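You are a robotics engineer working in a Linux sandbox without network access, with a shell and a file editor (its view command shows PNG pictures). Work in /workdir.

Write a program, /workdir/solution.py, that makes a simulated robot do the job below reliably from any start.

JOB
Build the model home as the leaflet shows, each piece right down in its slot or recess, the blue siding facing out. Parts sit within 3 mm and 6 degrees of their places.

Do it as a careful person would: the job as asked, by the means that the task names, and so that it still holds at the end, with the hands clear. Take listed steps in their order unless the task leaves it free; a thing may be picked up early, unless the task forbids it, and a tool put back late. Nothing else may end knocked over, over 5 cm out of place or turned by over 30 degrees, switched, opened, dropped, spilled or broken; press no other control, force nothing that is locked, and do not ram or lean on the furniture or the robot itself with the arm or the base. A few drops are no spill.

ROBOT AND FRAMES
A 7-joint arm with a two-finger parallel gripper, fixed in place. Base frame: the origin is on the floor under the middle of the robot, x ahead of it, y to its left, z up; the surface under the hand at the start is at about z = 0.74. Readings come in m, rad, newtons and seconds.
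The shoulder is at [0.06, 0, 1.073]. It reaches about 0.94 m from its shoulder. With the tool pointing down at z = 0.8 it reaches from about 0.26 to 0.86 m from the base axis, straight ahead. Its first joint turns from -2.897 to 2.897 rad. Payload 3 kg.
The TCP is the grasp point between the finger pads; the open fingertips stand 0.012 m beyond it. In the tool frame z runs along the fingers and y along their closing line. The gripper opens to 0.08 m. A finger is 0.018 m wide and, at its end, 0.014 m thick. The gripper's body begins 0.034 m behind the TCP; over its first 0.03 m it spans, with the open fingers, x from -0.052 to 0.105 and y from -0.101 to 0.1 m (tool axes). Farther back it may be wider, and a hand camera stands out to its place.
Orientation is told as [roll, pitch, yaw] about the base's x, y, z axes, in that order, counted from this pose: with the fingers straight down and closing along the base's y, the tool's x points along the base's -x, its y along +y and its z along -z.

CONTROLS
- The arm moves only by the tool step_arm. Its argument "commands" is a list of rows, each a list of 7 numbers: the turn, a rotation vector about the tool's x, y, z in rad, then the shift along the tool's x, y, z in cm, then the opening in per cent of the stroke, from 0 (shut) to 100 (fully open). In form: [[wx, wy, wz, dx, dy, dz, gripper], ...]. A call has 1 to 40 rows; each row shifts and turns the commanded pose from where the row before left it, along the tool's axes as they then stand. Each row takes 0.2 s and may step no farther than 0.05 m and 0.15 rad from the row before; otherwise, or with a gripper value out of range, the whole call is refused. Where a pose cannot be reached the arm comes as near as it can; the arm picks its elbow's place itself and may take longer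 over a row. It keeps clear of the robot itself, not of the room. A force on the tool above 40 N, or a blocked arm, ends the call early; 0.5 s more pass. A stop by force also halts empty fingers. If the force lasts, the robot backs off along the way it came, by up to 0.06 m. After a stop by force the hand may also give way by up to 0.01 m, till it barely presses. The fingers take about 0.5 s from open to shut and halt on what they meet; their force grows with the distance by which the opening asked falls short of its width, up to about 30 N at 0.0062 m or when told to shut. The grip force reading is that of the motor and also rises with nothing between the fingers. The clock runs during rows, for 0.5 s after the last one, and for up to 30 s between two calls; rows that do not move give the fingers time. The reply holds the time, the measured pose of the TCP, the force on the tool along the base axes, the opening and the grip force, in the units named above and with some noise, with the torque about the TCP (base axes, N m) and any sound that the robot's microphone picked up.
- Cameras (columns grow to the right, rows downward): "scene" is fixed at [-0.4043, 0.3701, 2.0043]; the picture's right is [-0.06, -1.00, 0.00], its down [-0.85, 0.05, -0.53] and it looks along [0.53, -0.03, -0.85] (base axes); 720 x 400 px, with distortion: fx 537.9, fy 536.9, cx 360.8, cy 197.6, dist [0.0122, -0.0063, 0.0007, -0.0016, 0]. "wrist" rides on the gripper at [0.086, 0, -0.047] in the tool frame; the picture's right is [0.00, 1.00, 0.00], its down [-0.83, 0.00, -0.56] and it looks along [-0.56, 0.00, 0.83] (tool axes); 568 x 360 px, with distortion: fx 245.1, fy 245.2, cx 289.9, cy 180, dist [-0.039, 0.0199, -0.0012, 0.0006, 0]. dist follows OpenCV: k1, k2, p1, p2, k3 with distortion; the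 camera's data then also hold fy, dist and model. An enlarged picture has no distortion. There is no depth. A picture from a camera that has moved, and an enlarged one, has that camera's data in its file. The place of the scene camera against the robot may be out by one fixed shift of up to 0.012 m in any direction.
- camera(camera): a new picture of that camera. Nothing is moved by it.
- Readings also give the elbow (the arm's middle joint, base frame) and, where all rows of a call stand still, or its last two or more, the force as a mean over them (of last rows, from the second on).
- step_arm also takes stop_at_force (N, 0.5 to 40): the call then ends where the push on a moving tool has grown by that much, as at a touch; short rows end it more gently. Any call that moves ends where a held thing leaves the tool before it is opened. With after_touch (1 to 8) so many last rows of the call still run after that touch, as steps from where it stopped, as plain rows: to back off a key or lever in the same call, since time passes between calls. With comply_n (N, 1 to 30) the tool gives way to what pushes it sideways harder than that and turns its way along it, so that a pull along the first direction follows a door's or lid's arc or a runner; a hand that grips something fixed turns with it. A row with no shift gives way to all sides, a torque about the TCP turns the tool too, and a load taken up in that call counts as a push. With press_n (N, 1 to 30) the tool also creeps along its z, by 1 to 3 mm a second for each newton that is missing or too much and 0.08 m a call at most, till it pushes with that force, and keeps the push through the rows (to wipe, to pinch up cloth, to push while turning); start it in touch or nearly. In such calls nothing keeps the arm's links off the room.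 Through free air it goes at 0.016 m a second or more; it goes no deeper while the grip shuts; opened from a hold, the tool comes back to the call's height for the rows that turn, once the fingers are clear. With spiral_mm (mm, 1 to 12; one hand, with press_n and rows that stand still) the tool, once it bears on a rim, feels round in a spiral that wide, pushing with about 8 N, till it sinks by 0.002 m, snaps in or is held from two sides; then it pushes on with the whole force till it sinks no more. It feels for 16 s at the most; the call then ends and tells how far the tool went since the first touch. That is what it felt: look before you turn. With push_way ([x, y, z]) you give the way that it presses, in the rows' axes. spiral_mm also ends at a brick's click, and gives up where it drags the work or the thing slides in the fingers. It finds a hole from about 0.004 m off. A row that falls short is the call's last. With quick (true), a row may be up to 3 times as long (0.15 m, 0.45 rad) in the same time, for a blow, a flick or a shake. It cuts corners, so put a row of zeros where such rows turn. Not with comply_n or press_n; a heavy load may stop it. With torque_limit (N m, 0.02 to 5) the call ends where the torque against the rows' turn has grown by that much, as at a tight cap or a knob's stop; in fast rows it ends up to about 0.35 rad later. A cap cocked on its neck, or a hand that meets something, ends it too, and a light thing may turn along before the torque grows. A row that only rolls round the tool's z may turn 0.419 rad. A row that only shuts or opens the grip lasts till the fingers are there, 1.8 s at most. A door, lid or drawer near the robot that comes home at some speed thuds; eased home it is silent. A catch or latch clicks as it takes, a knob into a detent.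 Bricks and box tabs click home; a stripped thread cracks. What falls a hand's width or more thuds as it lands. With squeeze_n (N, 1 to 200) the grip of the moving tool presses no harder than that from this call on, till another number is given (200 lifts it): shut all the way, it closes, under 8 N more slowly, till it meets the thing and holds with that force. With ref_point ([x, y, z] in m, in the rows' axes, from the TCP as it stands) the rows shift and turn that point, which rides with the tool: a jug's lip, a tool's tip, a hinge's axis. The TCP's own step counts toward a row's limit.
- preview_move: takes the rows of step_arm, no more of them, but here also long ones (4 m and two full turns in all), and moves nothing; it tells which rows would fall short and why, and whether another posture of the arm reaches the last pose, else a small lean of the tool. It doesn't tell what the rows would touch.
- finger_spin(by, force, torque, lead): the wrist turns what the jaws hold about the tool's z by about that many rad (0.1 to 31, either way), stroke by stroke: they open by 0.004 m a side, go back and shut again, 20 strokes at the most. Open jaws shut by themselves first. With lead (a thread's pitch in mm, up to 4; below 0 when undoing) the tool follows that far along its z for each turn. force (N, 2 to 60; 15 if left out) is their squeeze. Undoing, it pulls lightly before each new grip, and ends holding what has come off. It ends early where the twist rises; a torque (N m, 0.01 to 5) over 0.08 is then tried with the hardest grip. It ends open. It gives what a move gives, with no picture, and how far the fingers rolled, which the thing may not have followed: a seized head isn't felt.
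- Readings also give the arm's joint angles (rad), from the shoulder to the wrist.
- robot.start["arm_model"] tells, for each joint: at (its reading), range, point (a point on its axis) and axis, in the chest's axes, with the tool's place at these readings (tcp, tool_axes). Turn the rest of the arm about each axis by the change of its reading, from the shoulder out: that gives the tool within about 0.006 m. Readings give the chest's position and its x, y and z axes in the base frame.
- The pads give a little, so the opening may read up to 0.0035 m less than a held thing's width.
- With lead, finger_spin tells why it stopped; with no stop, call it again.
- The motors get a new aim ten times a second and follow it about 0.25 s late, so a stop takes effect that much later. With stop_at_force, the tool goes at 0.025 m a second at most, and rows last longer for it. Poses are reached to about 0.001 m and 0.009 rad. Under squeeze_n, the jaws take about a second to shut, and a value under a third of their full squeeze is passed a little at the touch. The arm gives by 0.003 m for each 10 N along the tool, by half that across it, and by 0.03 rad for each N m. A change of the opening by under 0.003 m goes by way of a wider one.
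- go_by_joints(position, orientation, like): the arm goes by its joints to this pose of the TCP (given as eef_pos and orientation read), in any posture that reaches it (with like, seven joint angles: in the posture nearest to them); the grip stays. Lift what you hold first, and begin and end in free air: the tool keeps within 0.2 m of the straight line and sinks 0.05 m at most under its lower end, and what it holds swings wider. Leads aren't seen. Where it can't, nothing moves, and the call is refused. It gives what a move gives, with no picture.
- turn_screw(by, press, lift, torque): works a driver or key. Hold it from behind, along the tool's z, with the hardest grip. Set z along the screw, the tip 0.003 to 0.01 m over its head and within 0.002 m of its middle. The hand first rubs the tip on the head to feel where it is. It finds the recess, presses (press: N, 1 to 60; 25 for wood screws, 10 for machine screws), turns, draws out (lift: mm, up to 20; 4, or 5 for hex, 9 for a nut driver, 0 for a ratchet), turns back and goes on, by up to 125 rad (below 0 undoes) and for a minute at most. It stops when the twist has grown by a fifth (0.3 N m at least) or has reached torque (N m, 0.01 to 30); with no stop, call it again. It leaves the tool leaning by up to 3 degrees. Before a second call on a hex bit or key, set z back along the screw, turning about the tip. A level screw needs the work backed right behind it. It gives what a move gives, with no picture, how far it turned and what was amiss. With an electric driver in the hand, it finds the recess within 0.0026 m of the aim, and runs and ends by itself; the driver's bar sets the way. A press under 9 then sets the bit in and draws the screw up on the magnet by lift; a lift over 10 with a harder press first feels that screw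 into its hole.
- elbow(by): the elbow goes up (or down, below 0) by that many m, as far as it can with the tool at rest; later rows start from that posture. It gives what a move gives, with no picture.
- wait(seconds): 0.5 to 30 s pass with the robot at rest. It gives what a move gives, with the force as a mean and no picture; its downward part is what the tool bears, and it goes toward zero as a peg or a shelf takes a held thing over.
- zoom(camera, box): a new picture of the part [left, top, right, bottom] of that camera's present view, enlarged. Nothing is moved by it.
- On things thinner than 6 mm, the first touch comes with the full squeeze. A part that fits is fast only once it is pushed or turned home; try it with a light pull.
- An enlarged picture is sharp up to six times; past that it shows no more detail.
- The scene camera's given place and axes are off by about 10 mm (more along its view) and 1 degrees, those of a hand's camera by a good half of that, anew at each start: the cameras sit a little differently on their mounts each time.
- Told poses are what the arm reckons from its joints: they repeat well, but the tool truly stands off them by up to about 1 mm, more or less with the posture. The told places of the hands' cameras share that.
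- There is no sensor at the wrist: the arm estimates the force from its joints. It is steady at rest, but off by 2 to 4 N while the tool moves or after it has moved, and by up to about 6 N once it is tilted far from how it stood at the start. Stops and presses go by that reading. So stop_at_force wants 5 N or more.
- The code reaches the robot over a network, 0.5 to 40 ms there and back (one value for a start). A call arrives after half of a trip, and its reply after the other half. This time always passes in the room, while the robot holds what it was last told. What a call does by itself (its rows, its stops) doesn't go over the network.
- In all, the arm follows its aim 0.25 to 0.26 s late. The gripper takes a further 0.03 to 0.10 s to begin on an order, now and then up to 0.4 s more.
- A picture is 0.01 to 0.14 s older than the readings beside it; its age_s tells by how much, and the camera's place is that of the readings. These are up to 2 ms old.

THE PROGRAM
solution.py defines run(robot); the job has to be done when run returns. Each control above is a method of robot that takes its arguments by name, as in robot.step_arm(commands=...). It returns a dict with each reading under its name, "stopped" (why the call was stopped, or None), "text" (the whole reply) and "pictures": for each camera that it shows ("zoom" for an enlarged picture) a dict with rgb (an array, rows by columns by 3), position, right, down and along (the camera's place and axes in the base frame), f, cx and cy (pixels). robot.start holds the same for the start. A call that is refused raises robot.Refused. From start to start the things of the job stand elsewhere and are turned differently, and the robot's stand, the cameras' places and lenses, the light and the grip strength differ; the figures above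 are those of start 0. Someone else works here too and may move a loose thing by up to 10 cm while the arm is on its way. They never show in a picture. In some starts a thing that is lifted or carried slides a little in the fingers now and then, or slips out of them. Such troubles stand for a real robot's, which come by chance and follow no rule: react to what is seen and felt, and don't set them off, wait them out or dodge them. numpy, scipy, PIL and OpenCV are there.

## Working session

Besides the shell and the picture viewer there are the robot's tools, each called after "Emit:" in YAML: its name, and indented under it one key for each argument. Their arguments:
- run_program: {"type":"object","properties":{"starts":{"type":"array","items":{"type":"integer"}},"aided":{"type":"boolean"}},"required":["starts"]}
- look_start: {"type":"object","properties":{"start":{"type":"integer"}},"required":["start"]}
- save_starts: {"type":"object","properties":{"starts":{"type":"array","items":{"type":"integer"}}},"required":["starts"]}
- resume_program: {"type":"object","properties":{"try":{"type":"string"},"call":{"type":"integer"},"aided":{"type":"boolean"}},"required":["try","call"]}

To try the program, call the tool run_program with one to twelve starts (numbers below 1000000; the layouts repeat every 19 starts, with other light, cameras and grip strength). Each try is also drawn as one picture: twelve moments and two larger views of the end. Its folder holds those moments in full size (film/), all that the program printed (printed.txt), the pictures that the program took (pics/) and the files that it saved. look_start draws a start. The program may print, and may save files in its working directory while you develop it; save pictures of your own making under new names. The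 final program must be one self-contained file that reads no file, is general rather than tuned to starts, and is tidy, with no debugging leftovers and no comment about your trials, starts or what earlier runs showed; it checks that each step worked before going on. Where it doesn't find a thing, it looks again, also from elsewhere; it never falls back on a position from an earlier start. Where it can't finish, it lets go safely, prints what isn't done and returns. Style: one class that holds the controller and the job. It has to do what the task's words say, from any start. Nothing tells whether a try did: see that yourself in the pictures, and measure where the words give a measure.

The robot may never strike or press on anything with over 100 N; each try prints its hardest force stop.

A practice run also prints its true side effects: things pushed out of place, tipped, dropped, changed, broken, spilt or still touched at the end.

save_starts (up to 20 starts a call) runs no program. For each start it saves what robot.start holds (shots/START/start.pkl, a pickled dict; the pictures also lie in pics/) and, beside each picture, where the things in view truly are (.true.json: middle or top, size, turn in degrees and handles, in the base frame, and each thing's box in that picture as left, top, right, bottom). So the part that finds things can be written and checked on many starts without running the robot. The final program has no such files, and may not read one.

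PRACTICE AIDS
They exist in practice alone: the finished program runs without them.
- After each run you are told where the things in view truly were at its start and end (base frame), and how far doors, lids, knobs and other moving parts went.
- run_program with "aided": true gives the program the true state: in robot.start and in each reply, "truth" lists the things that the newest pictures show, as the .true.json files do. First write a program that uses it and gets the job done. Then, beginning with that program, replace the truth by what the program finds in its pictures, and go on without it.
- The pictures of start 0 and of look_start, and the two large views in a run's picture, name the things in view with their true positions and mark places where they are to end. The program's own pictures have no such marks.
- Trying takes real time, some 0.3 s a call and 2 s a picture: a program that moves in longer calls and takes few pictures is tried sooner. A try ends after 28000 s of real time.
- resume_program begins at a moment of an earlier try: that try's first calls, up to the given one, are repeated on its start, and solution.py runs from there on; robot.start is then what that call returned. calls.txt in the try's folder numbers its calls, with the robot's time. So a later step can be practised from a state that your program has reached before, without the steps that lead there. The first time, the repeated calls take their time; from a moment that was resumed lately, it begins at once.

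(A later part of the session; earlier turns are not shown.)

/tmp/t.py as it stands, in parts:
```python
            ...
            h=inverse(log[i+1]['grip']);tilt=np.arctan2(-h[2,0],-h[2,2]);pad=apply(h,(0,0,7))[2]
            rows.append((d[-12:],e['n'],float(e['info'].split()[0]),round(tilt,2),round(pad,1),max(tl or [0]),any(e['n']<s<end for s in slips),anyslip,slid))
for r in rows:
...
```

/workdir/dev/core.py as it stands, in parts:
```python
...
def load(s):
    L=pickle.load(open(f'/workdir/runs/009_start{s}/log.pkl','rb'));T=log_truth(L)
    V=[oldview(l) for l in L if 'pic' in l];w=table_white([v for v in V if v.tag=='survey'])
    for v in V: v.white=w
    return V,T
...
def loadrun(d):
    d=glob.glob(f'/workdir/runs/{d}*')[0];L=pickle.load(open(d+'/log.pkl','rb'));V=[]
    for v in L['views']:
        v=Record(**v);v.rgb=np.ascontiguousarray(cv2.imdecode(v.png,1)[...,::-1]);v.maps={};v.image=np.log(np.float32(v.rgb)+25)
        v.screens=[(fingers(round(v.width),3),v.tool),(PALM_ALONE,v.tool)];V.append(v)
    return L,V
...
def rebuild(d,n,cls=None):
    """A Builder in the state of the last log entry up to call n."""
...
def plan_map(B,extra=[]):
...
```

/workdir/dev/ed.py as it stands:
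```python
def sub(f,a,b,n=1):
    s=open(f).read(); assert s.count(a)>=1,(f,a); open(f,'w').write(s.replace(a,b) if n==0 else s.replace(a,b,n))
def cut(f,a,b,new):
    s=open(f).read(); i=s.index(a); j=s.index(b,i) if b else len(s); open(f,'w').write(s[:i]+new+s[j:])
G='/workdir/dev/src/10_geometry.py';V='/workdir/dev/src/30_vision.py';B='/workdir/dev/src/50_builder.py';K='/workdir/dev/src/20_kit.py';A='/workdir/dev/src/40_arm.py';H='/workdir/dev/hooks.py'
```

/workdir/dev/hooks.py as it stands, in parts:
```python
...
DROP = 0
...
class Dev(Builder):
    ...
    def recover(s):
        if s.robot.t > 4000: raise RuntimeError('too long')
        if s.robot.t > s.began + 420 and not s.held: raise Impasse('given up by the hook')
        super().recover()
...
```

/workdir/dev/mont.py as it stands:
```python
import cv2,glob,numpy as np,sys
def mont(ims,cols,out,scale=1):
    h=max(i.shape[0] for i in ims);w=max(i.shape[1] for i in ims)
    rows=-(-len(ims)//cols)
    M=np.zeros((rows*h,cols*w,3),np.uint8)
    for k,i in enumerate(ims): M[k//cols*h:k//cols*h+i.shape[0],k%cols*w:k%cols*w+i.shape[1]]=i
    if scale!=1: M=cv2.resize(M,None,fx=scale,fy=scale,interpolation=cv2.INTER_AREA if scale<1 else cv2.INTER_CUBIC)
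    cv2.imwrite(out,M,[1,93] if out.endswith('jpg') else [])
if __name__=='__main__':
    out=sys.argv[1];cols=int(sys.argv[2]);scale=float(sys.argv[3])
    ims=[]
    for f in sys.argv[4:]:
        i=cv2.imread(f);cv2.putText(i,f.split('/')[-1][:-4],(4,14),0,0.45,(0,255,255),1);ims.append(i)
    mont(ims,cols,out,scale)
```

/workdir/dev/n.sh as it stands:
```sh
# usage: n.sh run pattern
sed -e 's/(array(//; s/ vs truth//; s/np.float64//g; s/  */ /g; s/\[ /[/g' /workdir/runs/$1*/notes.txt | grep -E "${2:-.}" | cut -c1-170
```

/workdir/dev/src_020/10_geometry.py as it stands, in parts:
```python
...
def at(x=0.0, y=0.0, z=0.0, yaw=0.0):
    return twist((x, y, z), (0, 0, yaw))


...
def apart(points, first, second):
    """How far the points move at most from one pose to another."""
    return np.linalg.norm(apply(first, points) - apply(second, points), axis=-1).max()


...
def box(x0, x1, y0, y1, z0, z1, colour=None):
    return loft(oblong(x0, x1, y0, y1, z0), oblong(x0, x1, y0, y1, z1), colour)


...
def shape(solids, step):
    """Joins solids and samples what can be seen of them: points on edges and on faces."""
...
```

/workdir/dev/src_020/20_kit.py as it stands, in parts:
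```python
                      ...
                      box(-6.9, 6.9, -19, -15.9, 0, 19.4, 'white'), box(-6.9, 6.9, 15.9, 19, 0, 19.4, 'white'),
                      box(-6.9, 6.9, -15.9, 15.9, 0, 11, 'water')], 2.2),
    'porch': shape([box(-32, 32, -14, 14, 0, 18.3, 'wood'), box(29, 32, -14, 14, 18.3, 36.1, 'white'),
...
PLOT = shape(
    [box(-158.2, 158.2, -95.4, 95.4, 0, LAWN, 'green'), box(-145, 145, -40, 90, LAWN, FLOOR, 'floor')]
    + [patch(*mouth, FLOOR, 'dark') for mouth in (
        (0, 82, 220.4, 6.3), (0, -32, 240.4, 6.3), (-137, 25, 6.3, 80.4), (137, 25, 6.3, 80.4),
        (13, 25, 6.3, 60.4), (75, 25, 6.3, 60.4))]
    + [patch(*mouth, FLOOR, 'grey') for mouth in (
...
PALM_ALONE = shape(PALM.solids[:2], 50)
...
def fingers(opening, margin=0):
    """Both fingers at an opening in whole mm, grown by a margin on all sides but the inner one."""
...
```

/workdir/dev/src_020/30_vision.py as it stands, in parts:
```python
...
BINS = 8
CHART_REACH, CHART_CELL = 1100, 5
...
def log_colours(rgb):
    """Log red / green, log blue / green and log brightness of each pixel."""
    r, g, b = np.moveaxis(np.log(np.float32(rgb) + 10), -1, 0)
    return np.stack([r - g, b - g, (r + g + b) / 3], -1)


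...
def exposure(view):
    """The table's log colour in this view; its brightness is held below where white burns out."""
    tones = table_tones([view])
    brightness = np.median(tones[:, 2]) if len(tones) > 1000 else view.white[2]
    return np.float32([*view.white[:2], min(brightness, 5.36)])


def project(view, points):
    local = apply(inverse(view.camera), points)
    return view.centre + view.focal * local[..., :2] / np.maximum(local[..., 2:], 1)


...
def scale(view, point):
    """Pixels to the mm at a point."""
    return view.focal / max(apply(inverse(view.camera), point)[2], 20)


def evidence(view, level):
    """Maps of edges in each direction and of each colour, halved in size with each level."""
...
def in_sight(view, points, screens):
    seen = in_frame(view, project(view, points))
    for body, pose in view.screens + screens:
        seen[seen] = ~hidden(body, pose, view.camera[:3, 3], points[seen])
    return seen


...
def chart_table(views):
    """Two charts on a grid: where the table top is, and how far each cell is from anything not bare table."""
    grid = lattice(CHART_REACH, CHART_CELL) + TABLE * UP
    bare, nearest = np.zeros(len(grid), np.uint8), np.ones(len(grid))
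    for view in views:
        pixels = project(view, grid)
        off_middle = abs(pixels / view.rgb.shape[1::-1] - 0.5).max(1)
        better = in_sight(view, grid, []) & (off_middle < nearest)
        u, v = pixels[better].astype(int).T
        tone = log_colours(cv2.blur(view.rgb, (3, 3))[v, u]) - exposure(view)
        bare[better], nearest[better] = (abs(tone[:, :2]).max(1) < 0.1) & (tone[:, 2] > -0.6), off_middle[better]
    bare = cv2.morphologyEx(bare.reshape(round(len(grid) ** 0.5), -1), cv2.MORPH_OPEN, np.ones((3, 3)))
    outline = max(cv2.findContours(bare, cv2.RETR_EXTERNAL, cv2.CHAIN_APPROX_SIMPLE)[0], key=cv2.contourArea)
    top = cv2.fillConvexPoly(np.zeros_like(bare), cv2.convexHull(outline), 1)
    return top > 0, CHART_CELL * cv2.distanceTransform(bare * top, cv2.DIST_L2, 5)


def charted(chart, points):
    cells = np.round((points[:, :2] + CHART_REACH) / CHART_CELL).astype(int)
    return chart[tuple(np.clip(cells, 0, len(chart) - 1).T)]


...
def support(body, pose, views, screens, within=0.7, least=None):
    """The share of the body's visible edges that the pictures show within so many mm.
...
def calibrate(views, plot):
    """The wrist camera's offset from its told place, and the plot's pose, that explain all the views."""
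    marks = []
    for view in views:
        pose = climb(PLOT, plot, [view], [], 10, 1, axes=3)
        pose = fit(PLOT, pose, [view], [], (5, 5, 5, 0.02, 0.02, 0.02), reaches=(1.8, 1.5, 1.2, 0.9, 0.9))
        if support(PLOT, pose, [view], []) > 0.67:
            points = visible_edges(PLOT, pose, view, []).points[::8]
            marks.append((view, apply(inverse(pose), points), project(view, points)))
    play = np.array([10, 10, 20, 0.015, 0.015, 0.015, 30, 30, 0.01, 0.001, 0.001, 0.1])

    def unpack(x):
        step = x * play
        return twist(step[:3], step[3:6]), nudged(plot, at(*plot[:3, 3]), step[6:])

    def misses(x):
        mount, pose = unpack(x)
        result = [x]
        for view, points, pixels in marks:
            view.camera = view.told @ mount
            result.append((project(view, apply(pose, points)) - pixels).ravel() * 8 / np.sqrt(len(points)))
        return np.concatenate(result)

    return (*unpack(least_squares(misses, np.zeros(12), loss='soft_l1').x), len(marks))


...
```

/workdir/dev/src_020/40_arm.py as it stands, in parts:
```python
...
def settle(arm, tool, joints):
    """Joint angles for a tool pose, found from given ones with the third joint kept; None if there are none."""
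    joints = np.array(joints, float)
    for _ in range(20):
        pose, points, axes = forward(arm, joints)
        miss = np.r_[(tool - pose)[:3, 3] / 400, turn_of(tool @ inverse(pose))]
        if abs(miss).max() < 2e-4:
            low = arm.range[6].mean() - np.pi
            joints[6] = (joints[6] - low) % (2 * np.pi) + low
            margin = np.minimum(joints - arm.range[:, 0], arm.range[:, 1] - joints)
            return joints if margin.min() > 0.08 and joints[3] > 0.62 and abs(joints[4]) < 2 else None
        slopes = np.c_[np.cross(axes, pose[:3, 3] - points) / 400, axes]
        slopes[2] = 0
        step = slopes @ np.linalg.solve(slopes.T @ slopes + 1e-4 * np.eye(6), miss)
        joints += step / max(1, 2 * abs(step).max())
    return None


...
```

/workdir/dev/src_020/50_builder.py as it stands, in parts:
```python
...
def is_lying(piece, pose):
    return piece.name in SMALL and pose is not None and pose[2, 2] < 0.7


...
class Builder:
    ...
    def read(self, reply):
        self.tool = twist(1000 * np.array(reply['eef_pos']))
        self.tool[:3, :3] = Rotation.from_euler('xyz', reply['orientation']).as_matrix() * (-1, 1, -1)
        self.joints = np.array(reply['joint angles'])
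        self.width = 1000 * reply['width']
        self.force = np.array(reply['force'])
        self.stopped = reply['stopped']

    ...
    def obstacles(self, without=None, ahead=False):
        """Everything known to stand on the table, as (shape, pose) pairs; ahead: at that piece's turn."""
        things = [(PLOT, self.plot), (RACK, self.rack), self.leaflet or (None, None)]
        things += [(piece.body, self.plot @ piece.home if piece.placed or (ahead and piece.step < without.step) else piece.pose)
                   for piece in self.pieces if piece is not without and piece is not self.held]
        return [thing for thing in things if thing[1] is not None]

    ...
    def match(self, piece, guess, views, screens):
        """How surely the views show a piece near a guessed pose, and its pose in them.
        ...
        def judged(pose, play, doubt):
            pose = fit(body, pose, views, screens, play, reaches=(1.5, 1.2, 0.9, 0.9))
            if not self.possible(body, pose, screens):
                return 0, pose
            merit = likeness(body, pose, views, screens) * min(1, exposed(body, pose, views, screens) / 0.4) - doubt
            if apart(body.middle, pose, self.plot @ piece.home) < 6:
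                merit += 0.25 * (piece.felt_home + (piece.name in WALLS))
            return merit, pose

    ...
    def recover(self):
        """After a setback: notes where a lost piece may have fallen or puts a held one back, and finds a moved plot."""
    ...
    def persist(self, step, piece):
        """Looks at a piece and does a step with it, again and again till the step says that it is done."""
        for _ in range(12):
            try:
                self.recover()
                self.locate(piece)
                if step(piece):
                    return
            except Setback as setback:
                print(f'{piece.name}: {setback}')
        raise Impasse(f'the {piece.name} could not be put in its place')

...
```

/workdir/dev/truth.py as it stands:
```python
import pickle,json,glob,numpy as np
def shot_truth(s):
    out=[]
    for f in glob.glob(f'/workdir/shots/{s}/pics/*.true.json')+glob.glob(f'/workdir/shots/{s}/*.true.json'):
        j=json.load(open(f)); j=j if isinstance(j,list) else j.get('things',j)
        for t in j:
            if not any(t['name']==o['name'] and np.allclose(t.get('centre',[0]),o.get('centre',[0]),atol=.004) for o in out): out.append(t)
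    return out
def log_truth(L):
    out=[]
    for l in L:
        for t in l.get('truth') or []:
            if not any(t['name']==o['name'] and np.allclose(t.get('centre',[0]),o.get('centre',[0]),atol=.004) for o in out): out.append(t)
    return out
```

```bash
cd /workdir; export OMP_NUM_THREADS=1; sed -i "s/float(e\['info'\].split()\[0\])/float(str(e['info']).split()[0])/" /tmp/t.py; python3 /tmp/t.py
```

```text
('016_start101', 645, 19.5, np.float64(-0.5), np.float64(32.3), 10, False, 1, 0)
('016_start102', 725, 19.8, np.float64(-0.5), np.float64(32.5), 5, False, 0, 1)
('/016_start97', 589, 19.7, np.float64(-0.35), np.float64(30.7), 29, False, 0, 0)
('/016_start98', 529, 20.0, np.float64(-0.35), np.float64(30.8), 19, False, 0, 0)
('/016_start98', 576, 19.8, np.float64(-0.5), np.float64(24.8), 13, False, 0, 0)
('019_start116', 567, 19.6, np.float64(-0.35), np.float64(30.8), 0, True, 1, 0)
('019_start120', 572, 19.6, np.float64(-0.5), np.float64(32.0), 6, False, 2, 1)
('019_start124', 505, 19.5, np.float64(-0.65), np.float64(32.4), 0, True, 0, 0)
('019_start124', 619, 19.6, np.float64(-0.35), np.float64(30.6), 5, False, 0, 0)
('019_start124', 750, 19.5, np.float64(-0.5), np.float64(32.0), 3, False, 0, 0)
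('019_start129', 548, 19.6, np.float64(0.35), np.float64(31.4), 4, False, 1, 1)
('020_start125', 556, 20.0, np.float64(-0.35), np.float64(30.9), 0, True, 0, 0)
('020_start125', 644, 20.0, np.float64(-0.35), np.float64(30.3), 8, False, 0, 0)
('020_start125', 716, 20.0, np.float64(-0.35), np.float64(30.9), 0, True, 0, 0)
('020_start125', 787, 19.8, np.float64(-0.35), np.float64(30.9), 3, False, 0, 0)
('020_start138', 585, 19.7, np.float64(-0.5), np.float64(32.0), 1, True, 0, 0)
('020_start140', 605, 19.4, np.float64(-0.5), np.float64(32.1), 1, True, 1, 1)
[((0, np.True_), [7, 0, 0]), ((1, np.True_), [3, 0, 0]), ((2, np.False_), [1, 0, 0]), ((2, np.True_), [45, 6, 3]), ((3, np.False_), [3, 1, 0]), ((3, np.True_), [33, 4, 2]), ((4, np.False_), [1, 0, 0]), ((4, np.True_), [2, 0, 1]), ((5, np.True_), [1, 0, 0])]
```

```bash
cd /workdir; export OMP_NUM_THREADS=1; cat > /tmp/e.py <<'EOF'
exec(open('/workdir/dev/ed.py').read())
sub(V,"if support(PLOT, pose, [view], []) > 0.67:","if support(PLOT, pose, [view], [], 2 / scale(view, pose[:3, 3])) > 0.79:")
sub(K,"box(-6.9, 6.9, -15.9, 15.9, 0, 11, 'water')], 2.2),","box(-6.9, 6.9, -15.9, 15.9, 0, 10, 'white'), box(-6.9, 6.9, -15.9, 15.9, 10, 11, 'water')], 2.2),")
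sub(B,"""            if apart(body.middle, pose, self.plot @ piece.home) < 6:""","""            if is_lying(piece, pose) and not piece.tried:
                merit -= 0.25
            if apart(body.middle, pose, self.plot @ piece.home) < 6:""")
sub(B,"for _ in range(12):\n            try:\n                self.recover()","for _ in range(20):\n            try:\n                self.recover()")
sub(H,"s.began + 420","s.began + (420 if DROP else 900)")
EOF
python3 /tmp/e.py; sh dev/n.sh 020_start128 'bathtub|>>>' | head -20; sh dev/n.sh 020_start130 'bathtub|>>>' | head
```

```text
#139 t198 examine bathtub 1.64 1.66 1.66 1.59 1.66 1.66 1.59 1.62 1.64 [-1.1 -0.7 1.2] yaw -179.8 tilt 0
#142 t205 pick bathtub 0.88 merit -5.8 tilt 0.00 side 5 final False [-1.2 -0.8 0.7] yaw -179.9 tilt 0
#145 t208 grasp bathtub 37.2 z 0.4
#146 t208 held bathtub 0.91 [-0.8 -0.1 0.1] yaw 179.5 tilt 0 by [0.2 -0.5 0.4] [-3. 1. 4.]
#152 t220 held bathtub 0.82 [-1.5 0.3 0.2] yaw -179.9 tilt 1 by [0. 0. 0.5] [-3. 1. 4.]
#154 t228 down bathtub -0.3 True off [374.7 -115.8 25.1] [-1893. 2504. -3.]
#162 t240 examine bathtub 1.72 [0.1 -1. 0.5] yaw 180.0 tilt 0
#165 t244 pick bathtub 1.00 merit -5.8 tilt 0.76 side 5 final False [-0.6 -0. 0.7] yaw 179.9 tilt 0
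#168 t248 grasp bathtub 19.6 z -0.4
#169 t248 held bathtub 0.99 [-0.5 1. -0.6] yaw 179.9 tilt 0 by [0.3 -0.4 -0.5] [0. -2. 0.]
#175 t256 held bathtub 0.99 [-1.3 0.7 0.1] yaw -179.9 tilt 73 by [1. -0.1 0.3] [-1. -22. 1.]
#177 t265 down bathtub -0.4 True off [21.8 385.1 119.2] [1668. 1242. 1235.]
#186 t278 examine bathtub 0.77 1.67 1.66 0.75 1.02 1.11 1.11 1.59 1.59 [-0. -0.8 0.4] yaw -0.2 tilt 90
#189 t285 pick bathtub 0.85 merit -2.1 tilt 0.00 side 1 final False [0.1 -0.5 -0. ] yaw -0.2 tilt 90
#192 t290 grasp bathtub 19.6 z -0.3
#193 t290 held bathtub 0.88 [-0.2 -0. 0.1] yaw -0.3 tilt 90 by [0.4 -0.4 0.2] [0. 29. 2.]
#200 t301 held bathtub 0.90 [-0.4 0.5 0.7] yaw 0.0 tilt 90 by [0.4 -0. 0.8] [1. -4. -0.]
#202 t309 down bathtub -0.1 True off [-15.3 293.4 39.5] [-2063. 302. -2067.]
#209 t319 examine bathtub 1.66 [-0.3 -0.3 0.1] yaw -0.1 tilt 90
#213 t324 pick bathtub 0.99 merit -2.1 tilt 0.82 side 1 final False [0.5 0.8 0. ] yaw -0.0 tilt 90
#140 t200 examine bathtub 1.74 [0.1 -0. 1.9] yaw 0.2 tilt 0
#143 t204 pick bathtub 0.05 merit 24.0 tilt 0.00 side 0 final True [62. 69.9 0.7] yaw 0.1 tilt 0
#143 >>> bathtub: it has moved
#147 t208 examine bathtub 0.02 0.03 0.03 0.04 0.04 0.03 0.03 0.00 0.00 [95.3 85. 1. ] yaw 93.6 tilt 0
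#153 t217 examine bathtub 1.59 1.57 1.65 1.64 1.34 1.13 1.13 1.50 1.59 [0.1 0.5 2.4] yaw 180.0 tilt 0
#156 t226 pick bathtub 0.96 merit -1.6 tilt 0.00 side 5 final False [-0.9 2. 0.7] yaw 179.7 tilt 0
#159 t230 grasp bathtub 19.5 z -0.0
#160 t230 held bathtub 0.93 [-0.2 2.3 0.2] yaw -179.4 tilt 0 by [0. -1. 0.6] [1. 5. -5.]
#165 t236 held bathtub 0.89 [1.6 1.4 0.1] yaw 179.8 tilt 0 by [0.3 0.1 0.5] [-0. 4. -1.]
#167 t244 down bathtub 1.9 True off [457.1 108.4 22.1] [-495. 3102. -3.]
```

```bash
cd /workdir; export OMP_NUM_THREADS=1; cat > /tmp/t2.py <<'EOF'
exec(open('/workdir/dev/core.py').read())
class D(Builder):
    def note(s,kind,piece,pose,views,info): s.info=info
for d in sorted(glob.glob('runs/01[789]*')+glob.glob('runs/020*')):
    d=d[5:]
    log=pickle.load(open('runs/'+d+'/log.pkl','rb'))['log']
    es=[e for e in log if e['kind']=='examine' and e['name']=='bathtub' and len(e['info'].split())>1]
    if not es: continue
    L,V=loadrun(d)
    for e in es[:3]:
        B,_,_=rebuild(d,e['n'],D);p=B.pieces[3];p.tried=[1]
        vs=[V[i] for i in e['views']]
        T=[t for t in e['truth'] or [] if t['name']=='model bathtub']
        g=e['pose']
        if max(map(float,e['info'].split()))<1: continue
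        if T and T[0]['tilt']<3: g=at(*(1000*np.array(T[0]['centre'][:2])+(2,1)),T[0]['centre'][2]*1000-9.2,np.radians(T[0]['yaw']+4))
        m,pose=B.match(p,g,vs,B.obstacles(p))
        print(d,e['n'],'true tilt',T and T[0]['tilt'],'old',e['info'],'| new %.2f zz %.2f'%(m,pose[2,2]),B.info)
EOF
timeout 560 python3 /tmp/t2.py
```

```text
017_start104 176 true tilt 0 old 1.63 1.57 1.56 1.51 1.36 1.33 1.32 1.52 1.49 | new 1.64 zz 1.00 1.64 1.51 1.54 1.54 1.24 1.31 1.31 1.50 1.50
017_start105 184 true tilt 0 old 1.60 1.47 1.40 1.40 1.46 1.54 1.54 1.50 1.48 | new 1.60 zz 1.00 1.60 1.40 1.27 1.27 1.40 1.21 1.21 1.50 1.49
018_start110 157 true tilt 0 old 1.15 1.26 1.32 1.26 1.35 0.90 0.93 1.71 1.39 1.46 1.47 1.47 | new 1.80 zz 1.00 1.80
018_start111 324 true tilt 0 old 1.54 1.49 1.49 1.49 1.21 1.37 1.37 1.46 1.47 | new 1.54 zz -1.00 1.52 1.48 1.54 1.54 1.54 1.37 1.37 1.45 1.35
018_start111 341 true tilt 0 old 1.65 1.48 1.48 1.60 1.48 1.48 0.61 1.41 1.41 1.41 1.45 1.45 | new 1.65 zz 1.00 1.65 1.60 1.60 1.59 1.59 1.59 1.59 1.42 1.42
018_start112 168 true tilt 0 old 0.64 0.69 0.70 0.00 0.00 0.54 0.55 -0.08 0.00 0.00 1.21 0.59 | new 1.51 zz 1.00 1.51 1.37 1.37 1.47 1.39 1.39 0.00 1.29 1.44
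018_start112 172 true tilt 0 old 0.98 0.00 0.00 0.66 0.66 0.00 0.00 0.88 0.00 1.13 0.00 0.00 | new 1.58 zz 1.00 1.58 1.53 1.42 1.43
018_start112 179 true tilt 0 old 1.45 1.64 1.64 1.61 0.81 1.40 1.42 1.49 1.66 1.66 1.64 1.49 | new 1.66 zz 1.00 1.66
019_start121 143 true tilt 0 old 0.73 0.44 0.44 0.69 0.44 0.44 0.71 1.02 0.98 | new 0.00 zz 1.00 0.00 0.00 0.00
019_start121 155 true tilt 0 old 1.53 1.47 1.47 1.48 1.48 1.33 1.31 1.43 1.44 | new 1.52 zz 1.00 1.52 1.47 1.47 1.42 1.42 1.33 1.36 1.44 1.43
020_start128 139 true tilt 0 old 1.64 1.66 1.66 1.59 1.66 1.66 1.59 1.62 1.64 | new 1.64 zz 1.00 1.64 1.59 1.47 1.47 1.48 1.48 1.44 1.63 1.63
020_start128 186 true tilt 90 old 0.77 1.67 1.66 0.75 1.02 1.11 1.11 1.59 1.59 | new 1.70 zz 0.00 1.70
020_start128 233 true tilt 180 old 0.71 0.43 0.42 0.57 0.57 1.49 1.43 0.92 1.38 | new 1.60 zz 0.00 1.53 0.73 0.71 0.61 0.61 1.60 1.50 1.33 1.48
020_start130 153 true tilt 0 old 1.59 1.57 1.65 1.64 1.34 1.13 1.13 1.50 1.59 | new 1.57 zz 1.00 1.57 1.52 1.57 1.45 1.39 1.39 1.56 1.51 1.50
020_start130 197 true tilt 90 old 0.77 1.12 1.00 1.00 1.12 1.18 1.18 1.12 1.09 | new 1.67 zz 0.01 1.23 1.57 1.57 1.19 1.19 1.51 1.51 1.13 1.67
020_start140 140 true tilt 0 old 1.61 1.58 1.58 1.56 1.56 1.17 1.14 1.53 1.53 | new 1.61 zz 1.00 1.61 1.58 1.58 1.56 1.19 1.40 1.40 1.53 1.52
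```

```bash
cd /workdir; export OMP_NUM_THREADS=1; cat > /tmp/e.py <<'EOF'
exec(open('/workdir/dev/ed.py').read())
sub(B,"""            if is_lying(piece, pose) and not piece.tried:
                merit -= 0.25
""","""            if is_lying(piece, pose) and not (piece.trail or is_lying(piece, guess)):
                merit -= 0.2
""")
EOF
python3 /tmp/e.py; sh dev/n.sh 020_start128 'sofa|counter|>>>' | head -40; cat > /tmp/t3.py <<'EOF'
exec(open('/workdir/dev/core.py').read())
B,e,L=rebuild('020_start128',140)
cv2.imwrite('/workdir/dev/a.png',plan_map(B))
L,V=loadrun('020_start128')
mont([v.rgb[...,::-1] for v in V[:10]],4,'/workdir/dev/a.jpg',.7)
EOF
python3 /tmp/t3.py
```

```text
#39 t61 examine sofa 1.79 1.36 [-0.2 0.2 -0.4] yaw 0.1 tilt 0
#42 t65 pick sofa 0.93 merit 24.0 tilt 0.00 side 0 final True [0.1 0.3 -0.2] yaw 0.1 tilt 0
#45 t69 grasp sofa 19.0 z 0.3
#46 t69 held sofa 0.94 [-0.1 0.1 -0.4] yaw 0.1 tilt 0 by [0.5 -0.6 -0.3] [1. 4. -1.]
#51 t76 held sofa 0.70 [-0. 1. -0.7] yaw -0.4 tilt 2 by [0.1 -0.4 -0.4] [1. -0. 1.]
#55 t78 held sofa 0.72 [-0. 1.4 -0.3] yaw 0.5 tilt 2 by [0. -0. -0.3] [0. -0. 0.]
#57 t80 entry sofa (0, 0) off [-0.2 -0.2 7.2] [0. 1. 4.]
#58 t83 down sofa 0.7 True off [-0.3 -0.4 0.7] [0. 1. 4.]
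#59 t85 down sofa 0.6 True off [-0.1 -0.7 0.6] [-5. 2. 2.]
#66 t95 examine sofa 1.99 1.31 [-0.7 0.2 0.8] yaw 0.3 tilt 0
#67 t95 inspect sofa lift 1.1 shift 0.2 tilt 0.3 off [0. -0.2 1. ] [-4. 3. -0.]
#72 t104 examine kitchen counter 1.45 1.20 1.40 1.14 0.54 0.82 0.60 0.59 1.54 1.55 [-0.6 -0.4 -0.1] yaw -0.4 tilt 0
#75 t111 pick kitchen counter 0.97 merit 23.9 tilt 0.00 side 0 final True [-0.1 -0.1 0. ] yaw 0.2 tilt 0
#78 t115 grasp kitchen counter 16.2 z 0.7
#79 t115 held kitchen counter 0.90 [-0.6 -0. 0.4] yaw 0.1 tilt 0 by [-0.7 -0.2 0.1] [-1. 12. 3.]
#84 t122 held kitchen counter 0.82 [-0.9 -0.5 1.1] yaw 0.6 tilt 0 by [-0.8 -0.1 0. ] [-0. 15. 2.]
#88 t125 held kitchen counter 0.83 [-1.7 0.4 0.5] yaw 0.7 tilt 0 by [-0.8 0. 0. ] [-0. 15. 1.]
#90 t127 entry kitchen counter (0, 0) off [0.3 -0.4 7.7] [-4. 0. 7.]
#91 t130 down kitchen counter 0.6 True off [0.8 0.2 0.6] [-2. 0. 3.]
#92 t132 down kitchen counter 0.6 True off [0.8 0.2 0.6] [-2. 0. 3.]
#99 t142 examine kitchen counter 1.88 1.15 [-0.8 -0.4 1. ] yaw 0.2 tilt 0
#100 t142 inspect kitchen counter lift 1.0 shift 0.5 tilt 0.1 off [-0.1 -0.5 1. ] [2. -0. -1.]
#413 >>> Stopped: given up by the hook
#414 >>> Not in place: bathtub, partition, partition, window wall, end wall, end wall, door wall, roof, porch, steps, tree, tree
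```

View /workdir/dev/a.jpg

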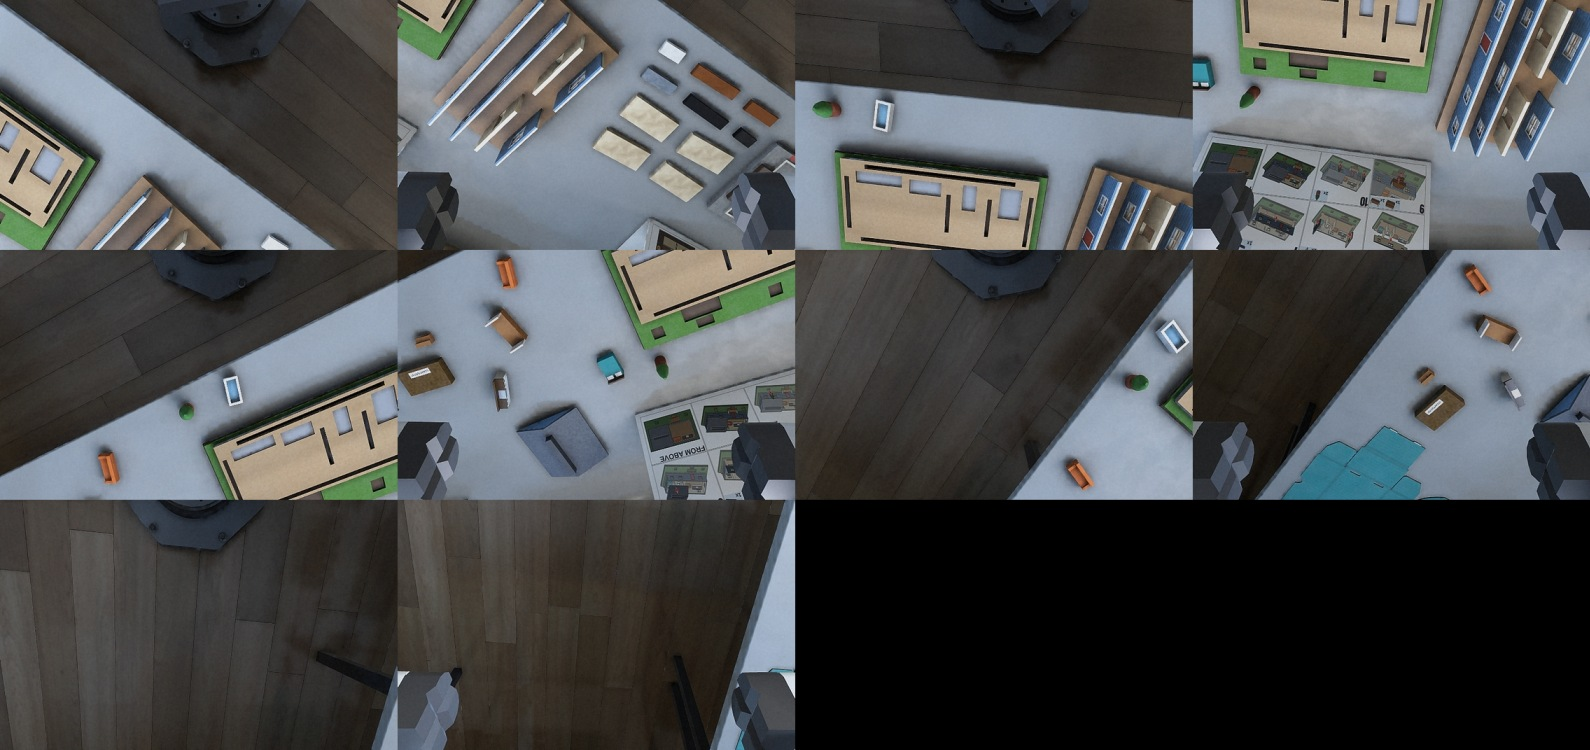

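View /workdir/dev/a.png

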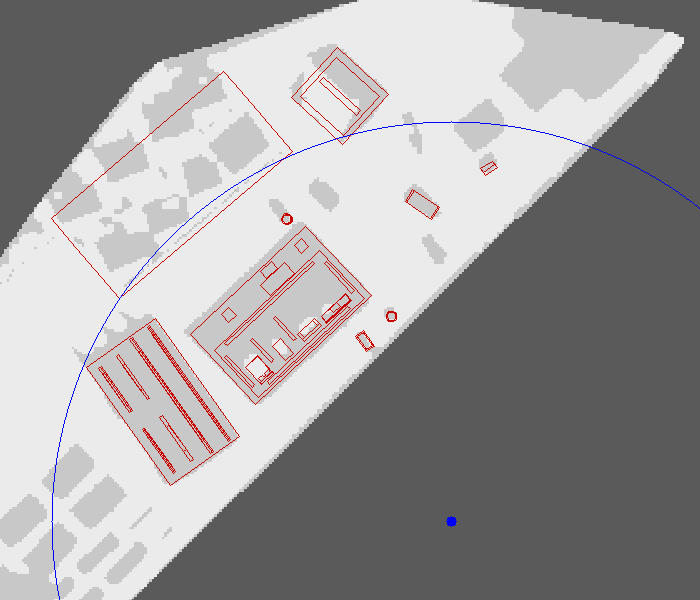

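```bash
cd /workdir; export OMP_NUM_THREADS=1; cat > /tmp/e.py <<'EOF'
exec(open('/workdir/dev/ed.py').read())
sub(V,"""        bare[better], nearest[better] = (abs(tone[:, :2]).max(1) < 0.1) & (tone[:, 2] > -0.6), off_middle[better]
""","""        plain = evidence(view, 1)[:BINS, v // 2, u // 2].max(0) < 90
        bare[better], nearest[better] = plain & (abs(tone[:, :2]).max(1) < 0.1) & (tone[:, 2] > -0.6), off_middle[better]
""")
EOF
python3 /tmp/e.py; cat > /tmp/t3.py <<'EOF'
exec(open('/workdir/dev/core.py').read())
ims=[]
for d in ['020_start128','020_start130','020_start134','019_start121','020_start140','020_start145']:
    try: B,e,L=rebuild(d,45)
    except Exception as x: print(d,x); continue
    L,V=loadrun(d)
    ims.append(plan_map(B))
    B.table_top,B.table_room=chart_table(V[:10])
    ims.append(plan_map(B))
mont(ims,4,'/workdir/dev/a.jpg',.65)
EOF
python3 /tmp/t3.py
```

```text
(no output)
```

View /workdir/dev/a.jpg

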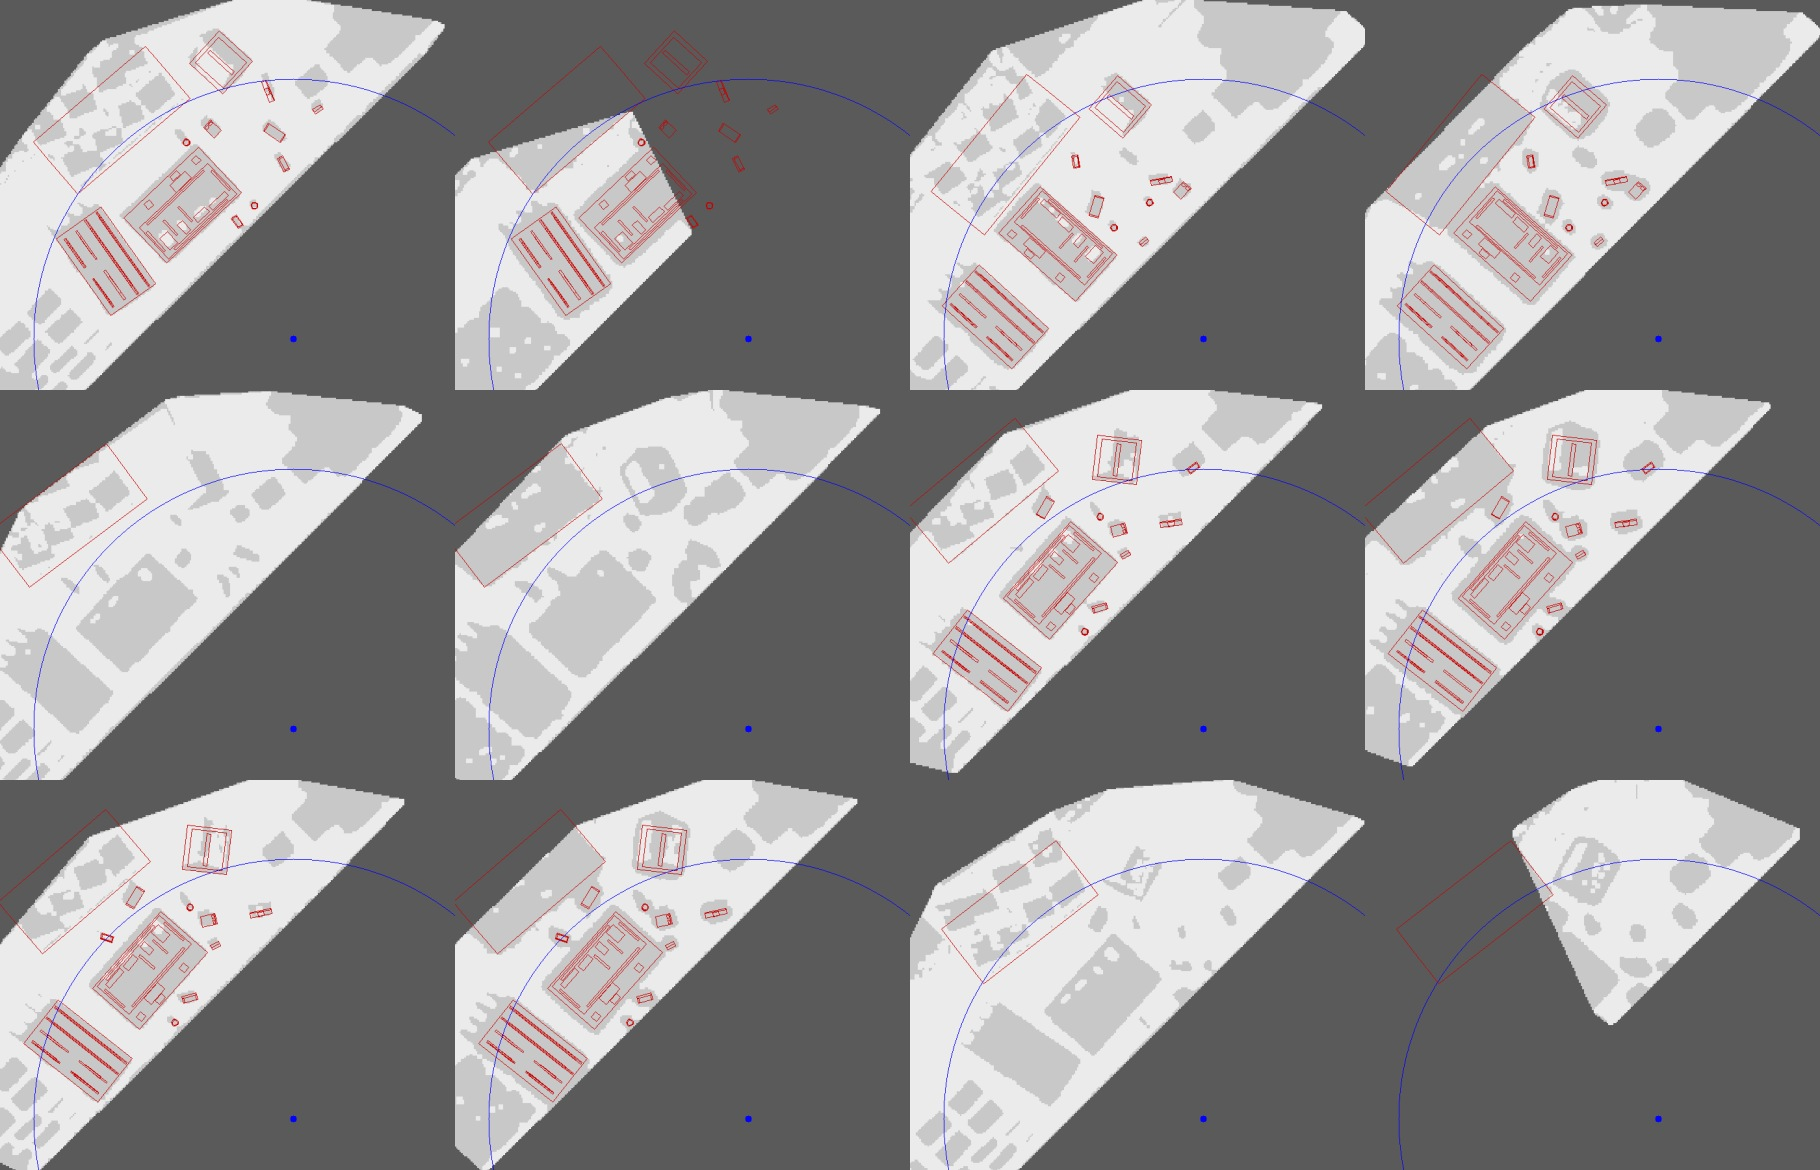

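```bash
cd /workdir; export OMP_NUM_THREADS=1; cat > /tmp/e.py <<'EOF'
exec(open('/workdir/dev/ed.py').read())
cut(V,"    bare, nearest = np.zeros(len(grid), np.uint8), np.ones(len(grid))","def charted",'''    pale, plain, nearest = np.zeros(len(grid), np.uint8), np.zeros(len(grid), np.uint8), np.ones(len(grid))
    for view in views:
        pixels = project(view, grid)
        off_middle = abs(pixels / view.rgb.shape[1::-1] - 0.5).max(1)
        better = in_sight(view, grid, []) & (off_middle < nearest)
        u, v = pixels[better].astype(int).T
        tone = log_colours(cv2.blur(view.rgb, (3, 3))[v, u]) - exposure(view)
        pale[better] = (abs(tone[:, :2]).max(1) < 0.1) & (tone[:, 2] > -0.6)
        plain[better], nearest[better] = evidence(view, 0)[:BINS, v, u].max(0) < 110, off_middle[better]
    pale, bare = (cv2.morphologyEx(cells.reshape(round(len(grid) ** 0.5), -1), cv2.MORPH_OPEN, np.ones((3, 3)))
                  for cells in (pale, pale * plain))
    outlines = cv2.findContours(pale, cv2.RETR_EXTERNAL, cv2.CHAIN_APPROX_SIMPLE)[0]
    areas = np.array([cv2.contourArea(outline) for outline in outlines])
    corners = np.concatenate(list(itertools.compress(outlines, areas >= 0.15 * areas.max())))
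    top = cv2.fillConvexPoly(np.zeros_like(bare), cv2.convexHull(corners), 1)
    return top > 0, CHART_CELL * cv2.distanceTransform(bare * top, cv2.DIST_L2, 5)


''')
EOF
python3 /tmp/e.py; python3 /tmp/t3.py; cat > /tmp/t4.py <<'EOF'
exec(open('/workdir/dev/core.py').read())
for d in sorted(glob.glob('runs/01[89]*')+glob.glob('runs/020*')):
    L=pickle.load(open(d+'/log.pkl','rb'));V=[]
    for v in L['views'][:10]:
        v=Record(**v);v.rgb=np.ascontiguousarray(cv2.imdecode(v.png,1)[...,::-1]);v.maps={};v.image=np.log(np.float32(v.rgb)+25)
        v.screens=[(fingers(round(v.width),3),v.tool),(PALM_ALONE,v.tool)];V.append(v)
    top,room=chart_table(V);print(d[5:],top.sum(),L['charts'][0].sum(),(room>45).sum(),(L['charts'][1]>45).sum(),end=' | ')
EOF
python3 /tmp/t4.py
```

```text
018_start108 40722 40780 5781 8057 | 018_start109 38126 38148 4401 6109 | 018_start110 39752 39821 5259 7848 | 018_start111 44098 44116 5167 7972 | 018_start112 44836 44849 6232 8338 | 018_start113 37776 37773 3886 5851 | 018_start114 44954 44962 5226 8222 | 018_start115 35296 35296 2971 4855 | 019_start116 40642 40643 4985 7439 | 019_start117 42745 42755 6931 9143 | 019_start118 44047 44047 6488 9359 | 019_start119 38193 38263 4224 6580 | 019_start120 36816 36819 4145 6310 | 019_start121 33291 33291 3384 5436 | 019_start122 45069 45067 5925 8594 | 019_start123 38412 38412 4994 7705 | 019_start124 40608 40610 6168 8612 | 019_start126 42116 42091 6580 8690 | 019_start129 38539 38544 4386 6523 | 019_start131 46030 46031 5996 8543 | 020_start125 39990 39977 5427 7468 | 020_start127 39015 38990 5586 7726 | 020_start128 39602 39615 4695 6497 | 020_start130 43648 43639 4711 7693 | 020_start132 38526 38560 4040 6032 | 020_start133 45591 45619 5667 8899 | 020_start134 36269 38004 2979 5877 | 020_start135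 40432 40271 5327 7649 | 020_start138 37349 37299 4055 6296 | 020_start140 31755 31755 2731 4437 | 020_start145 42413 44704 6196 8828 | 020_start148 38219 38182 4762 7693 | 
```

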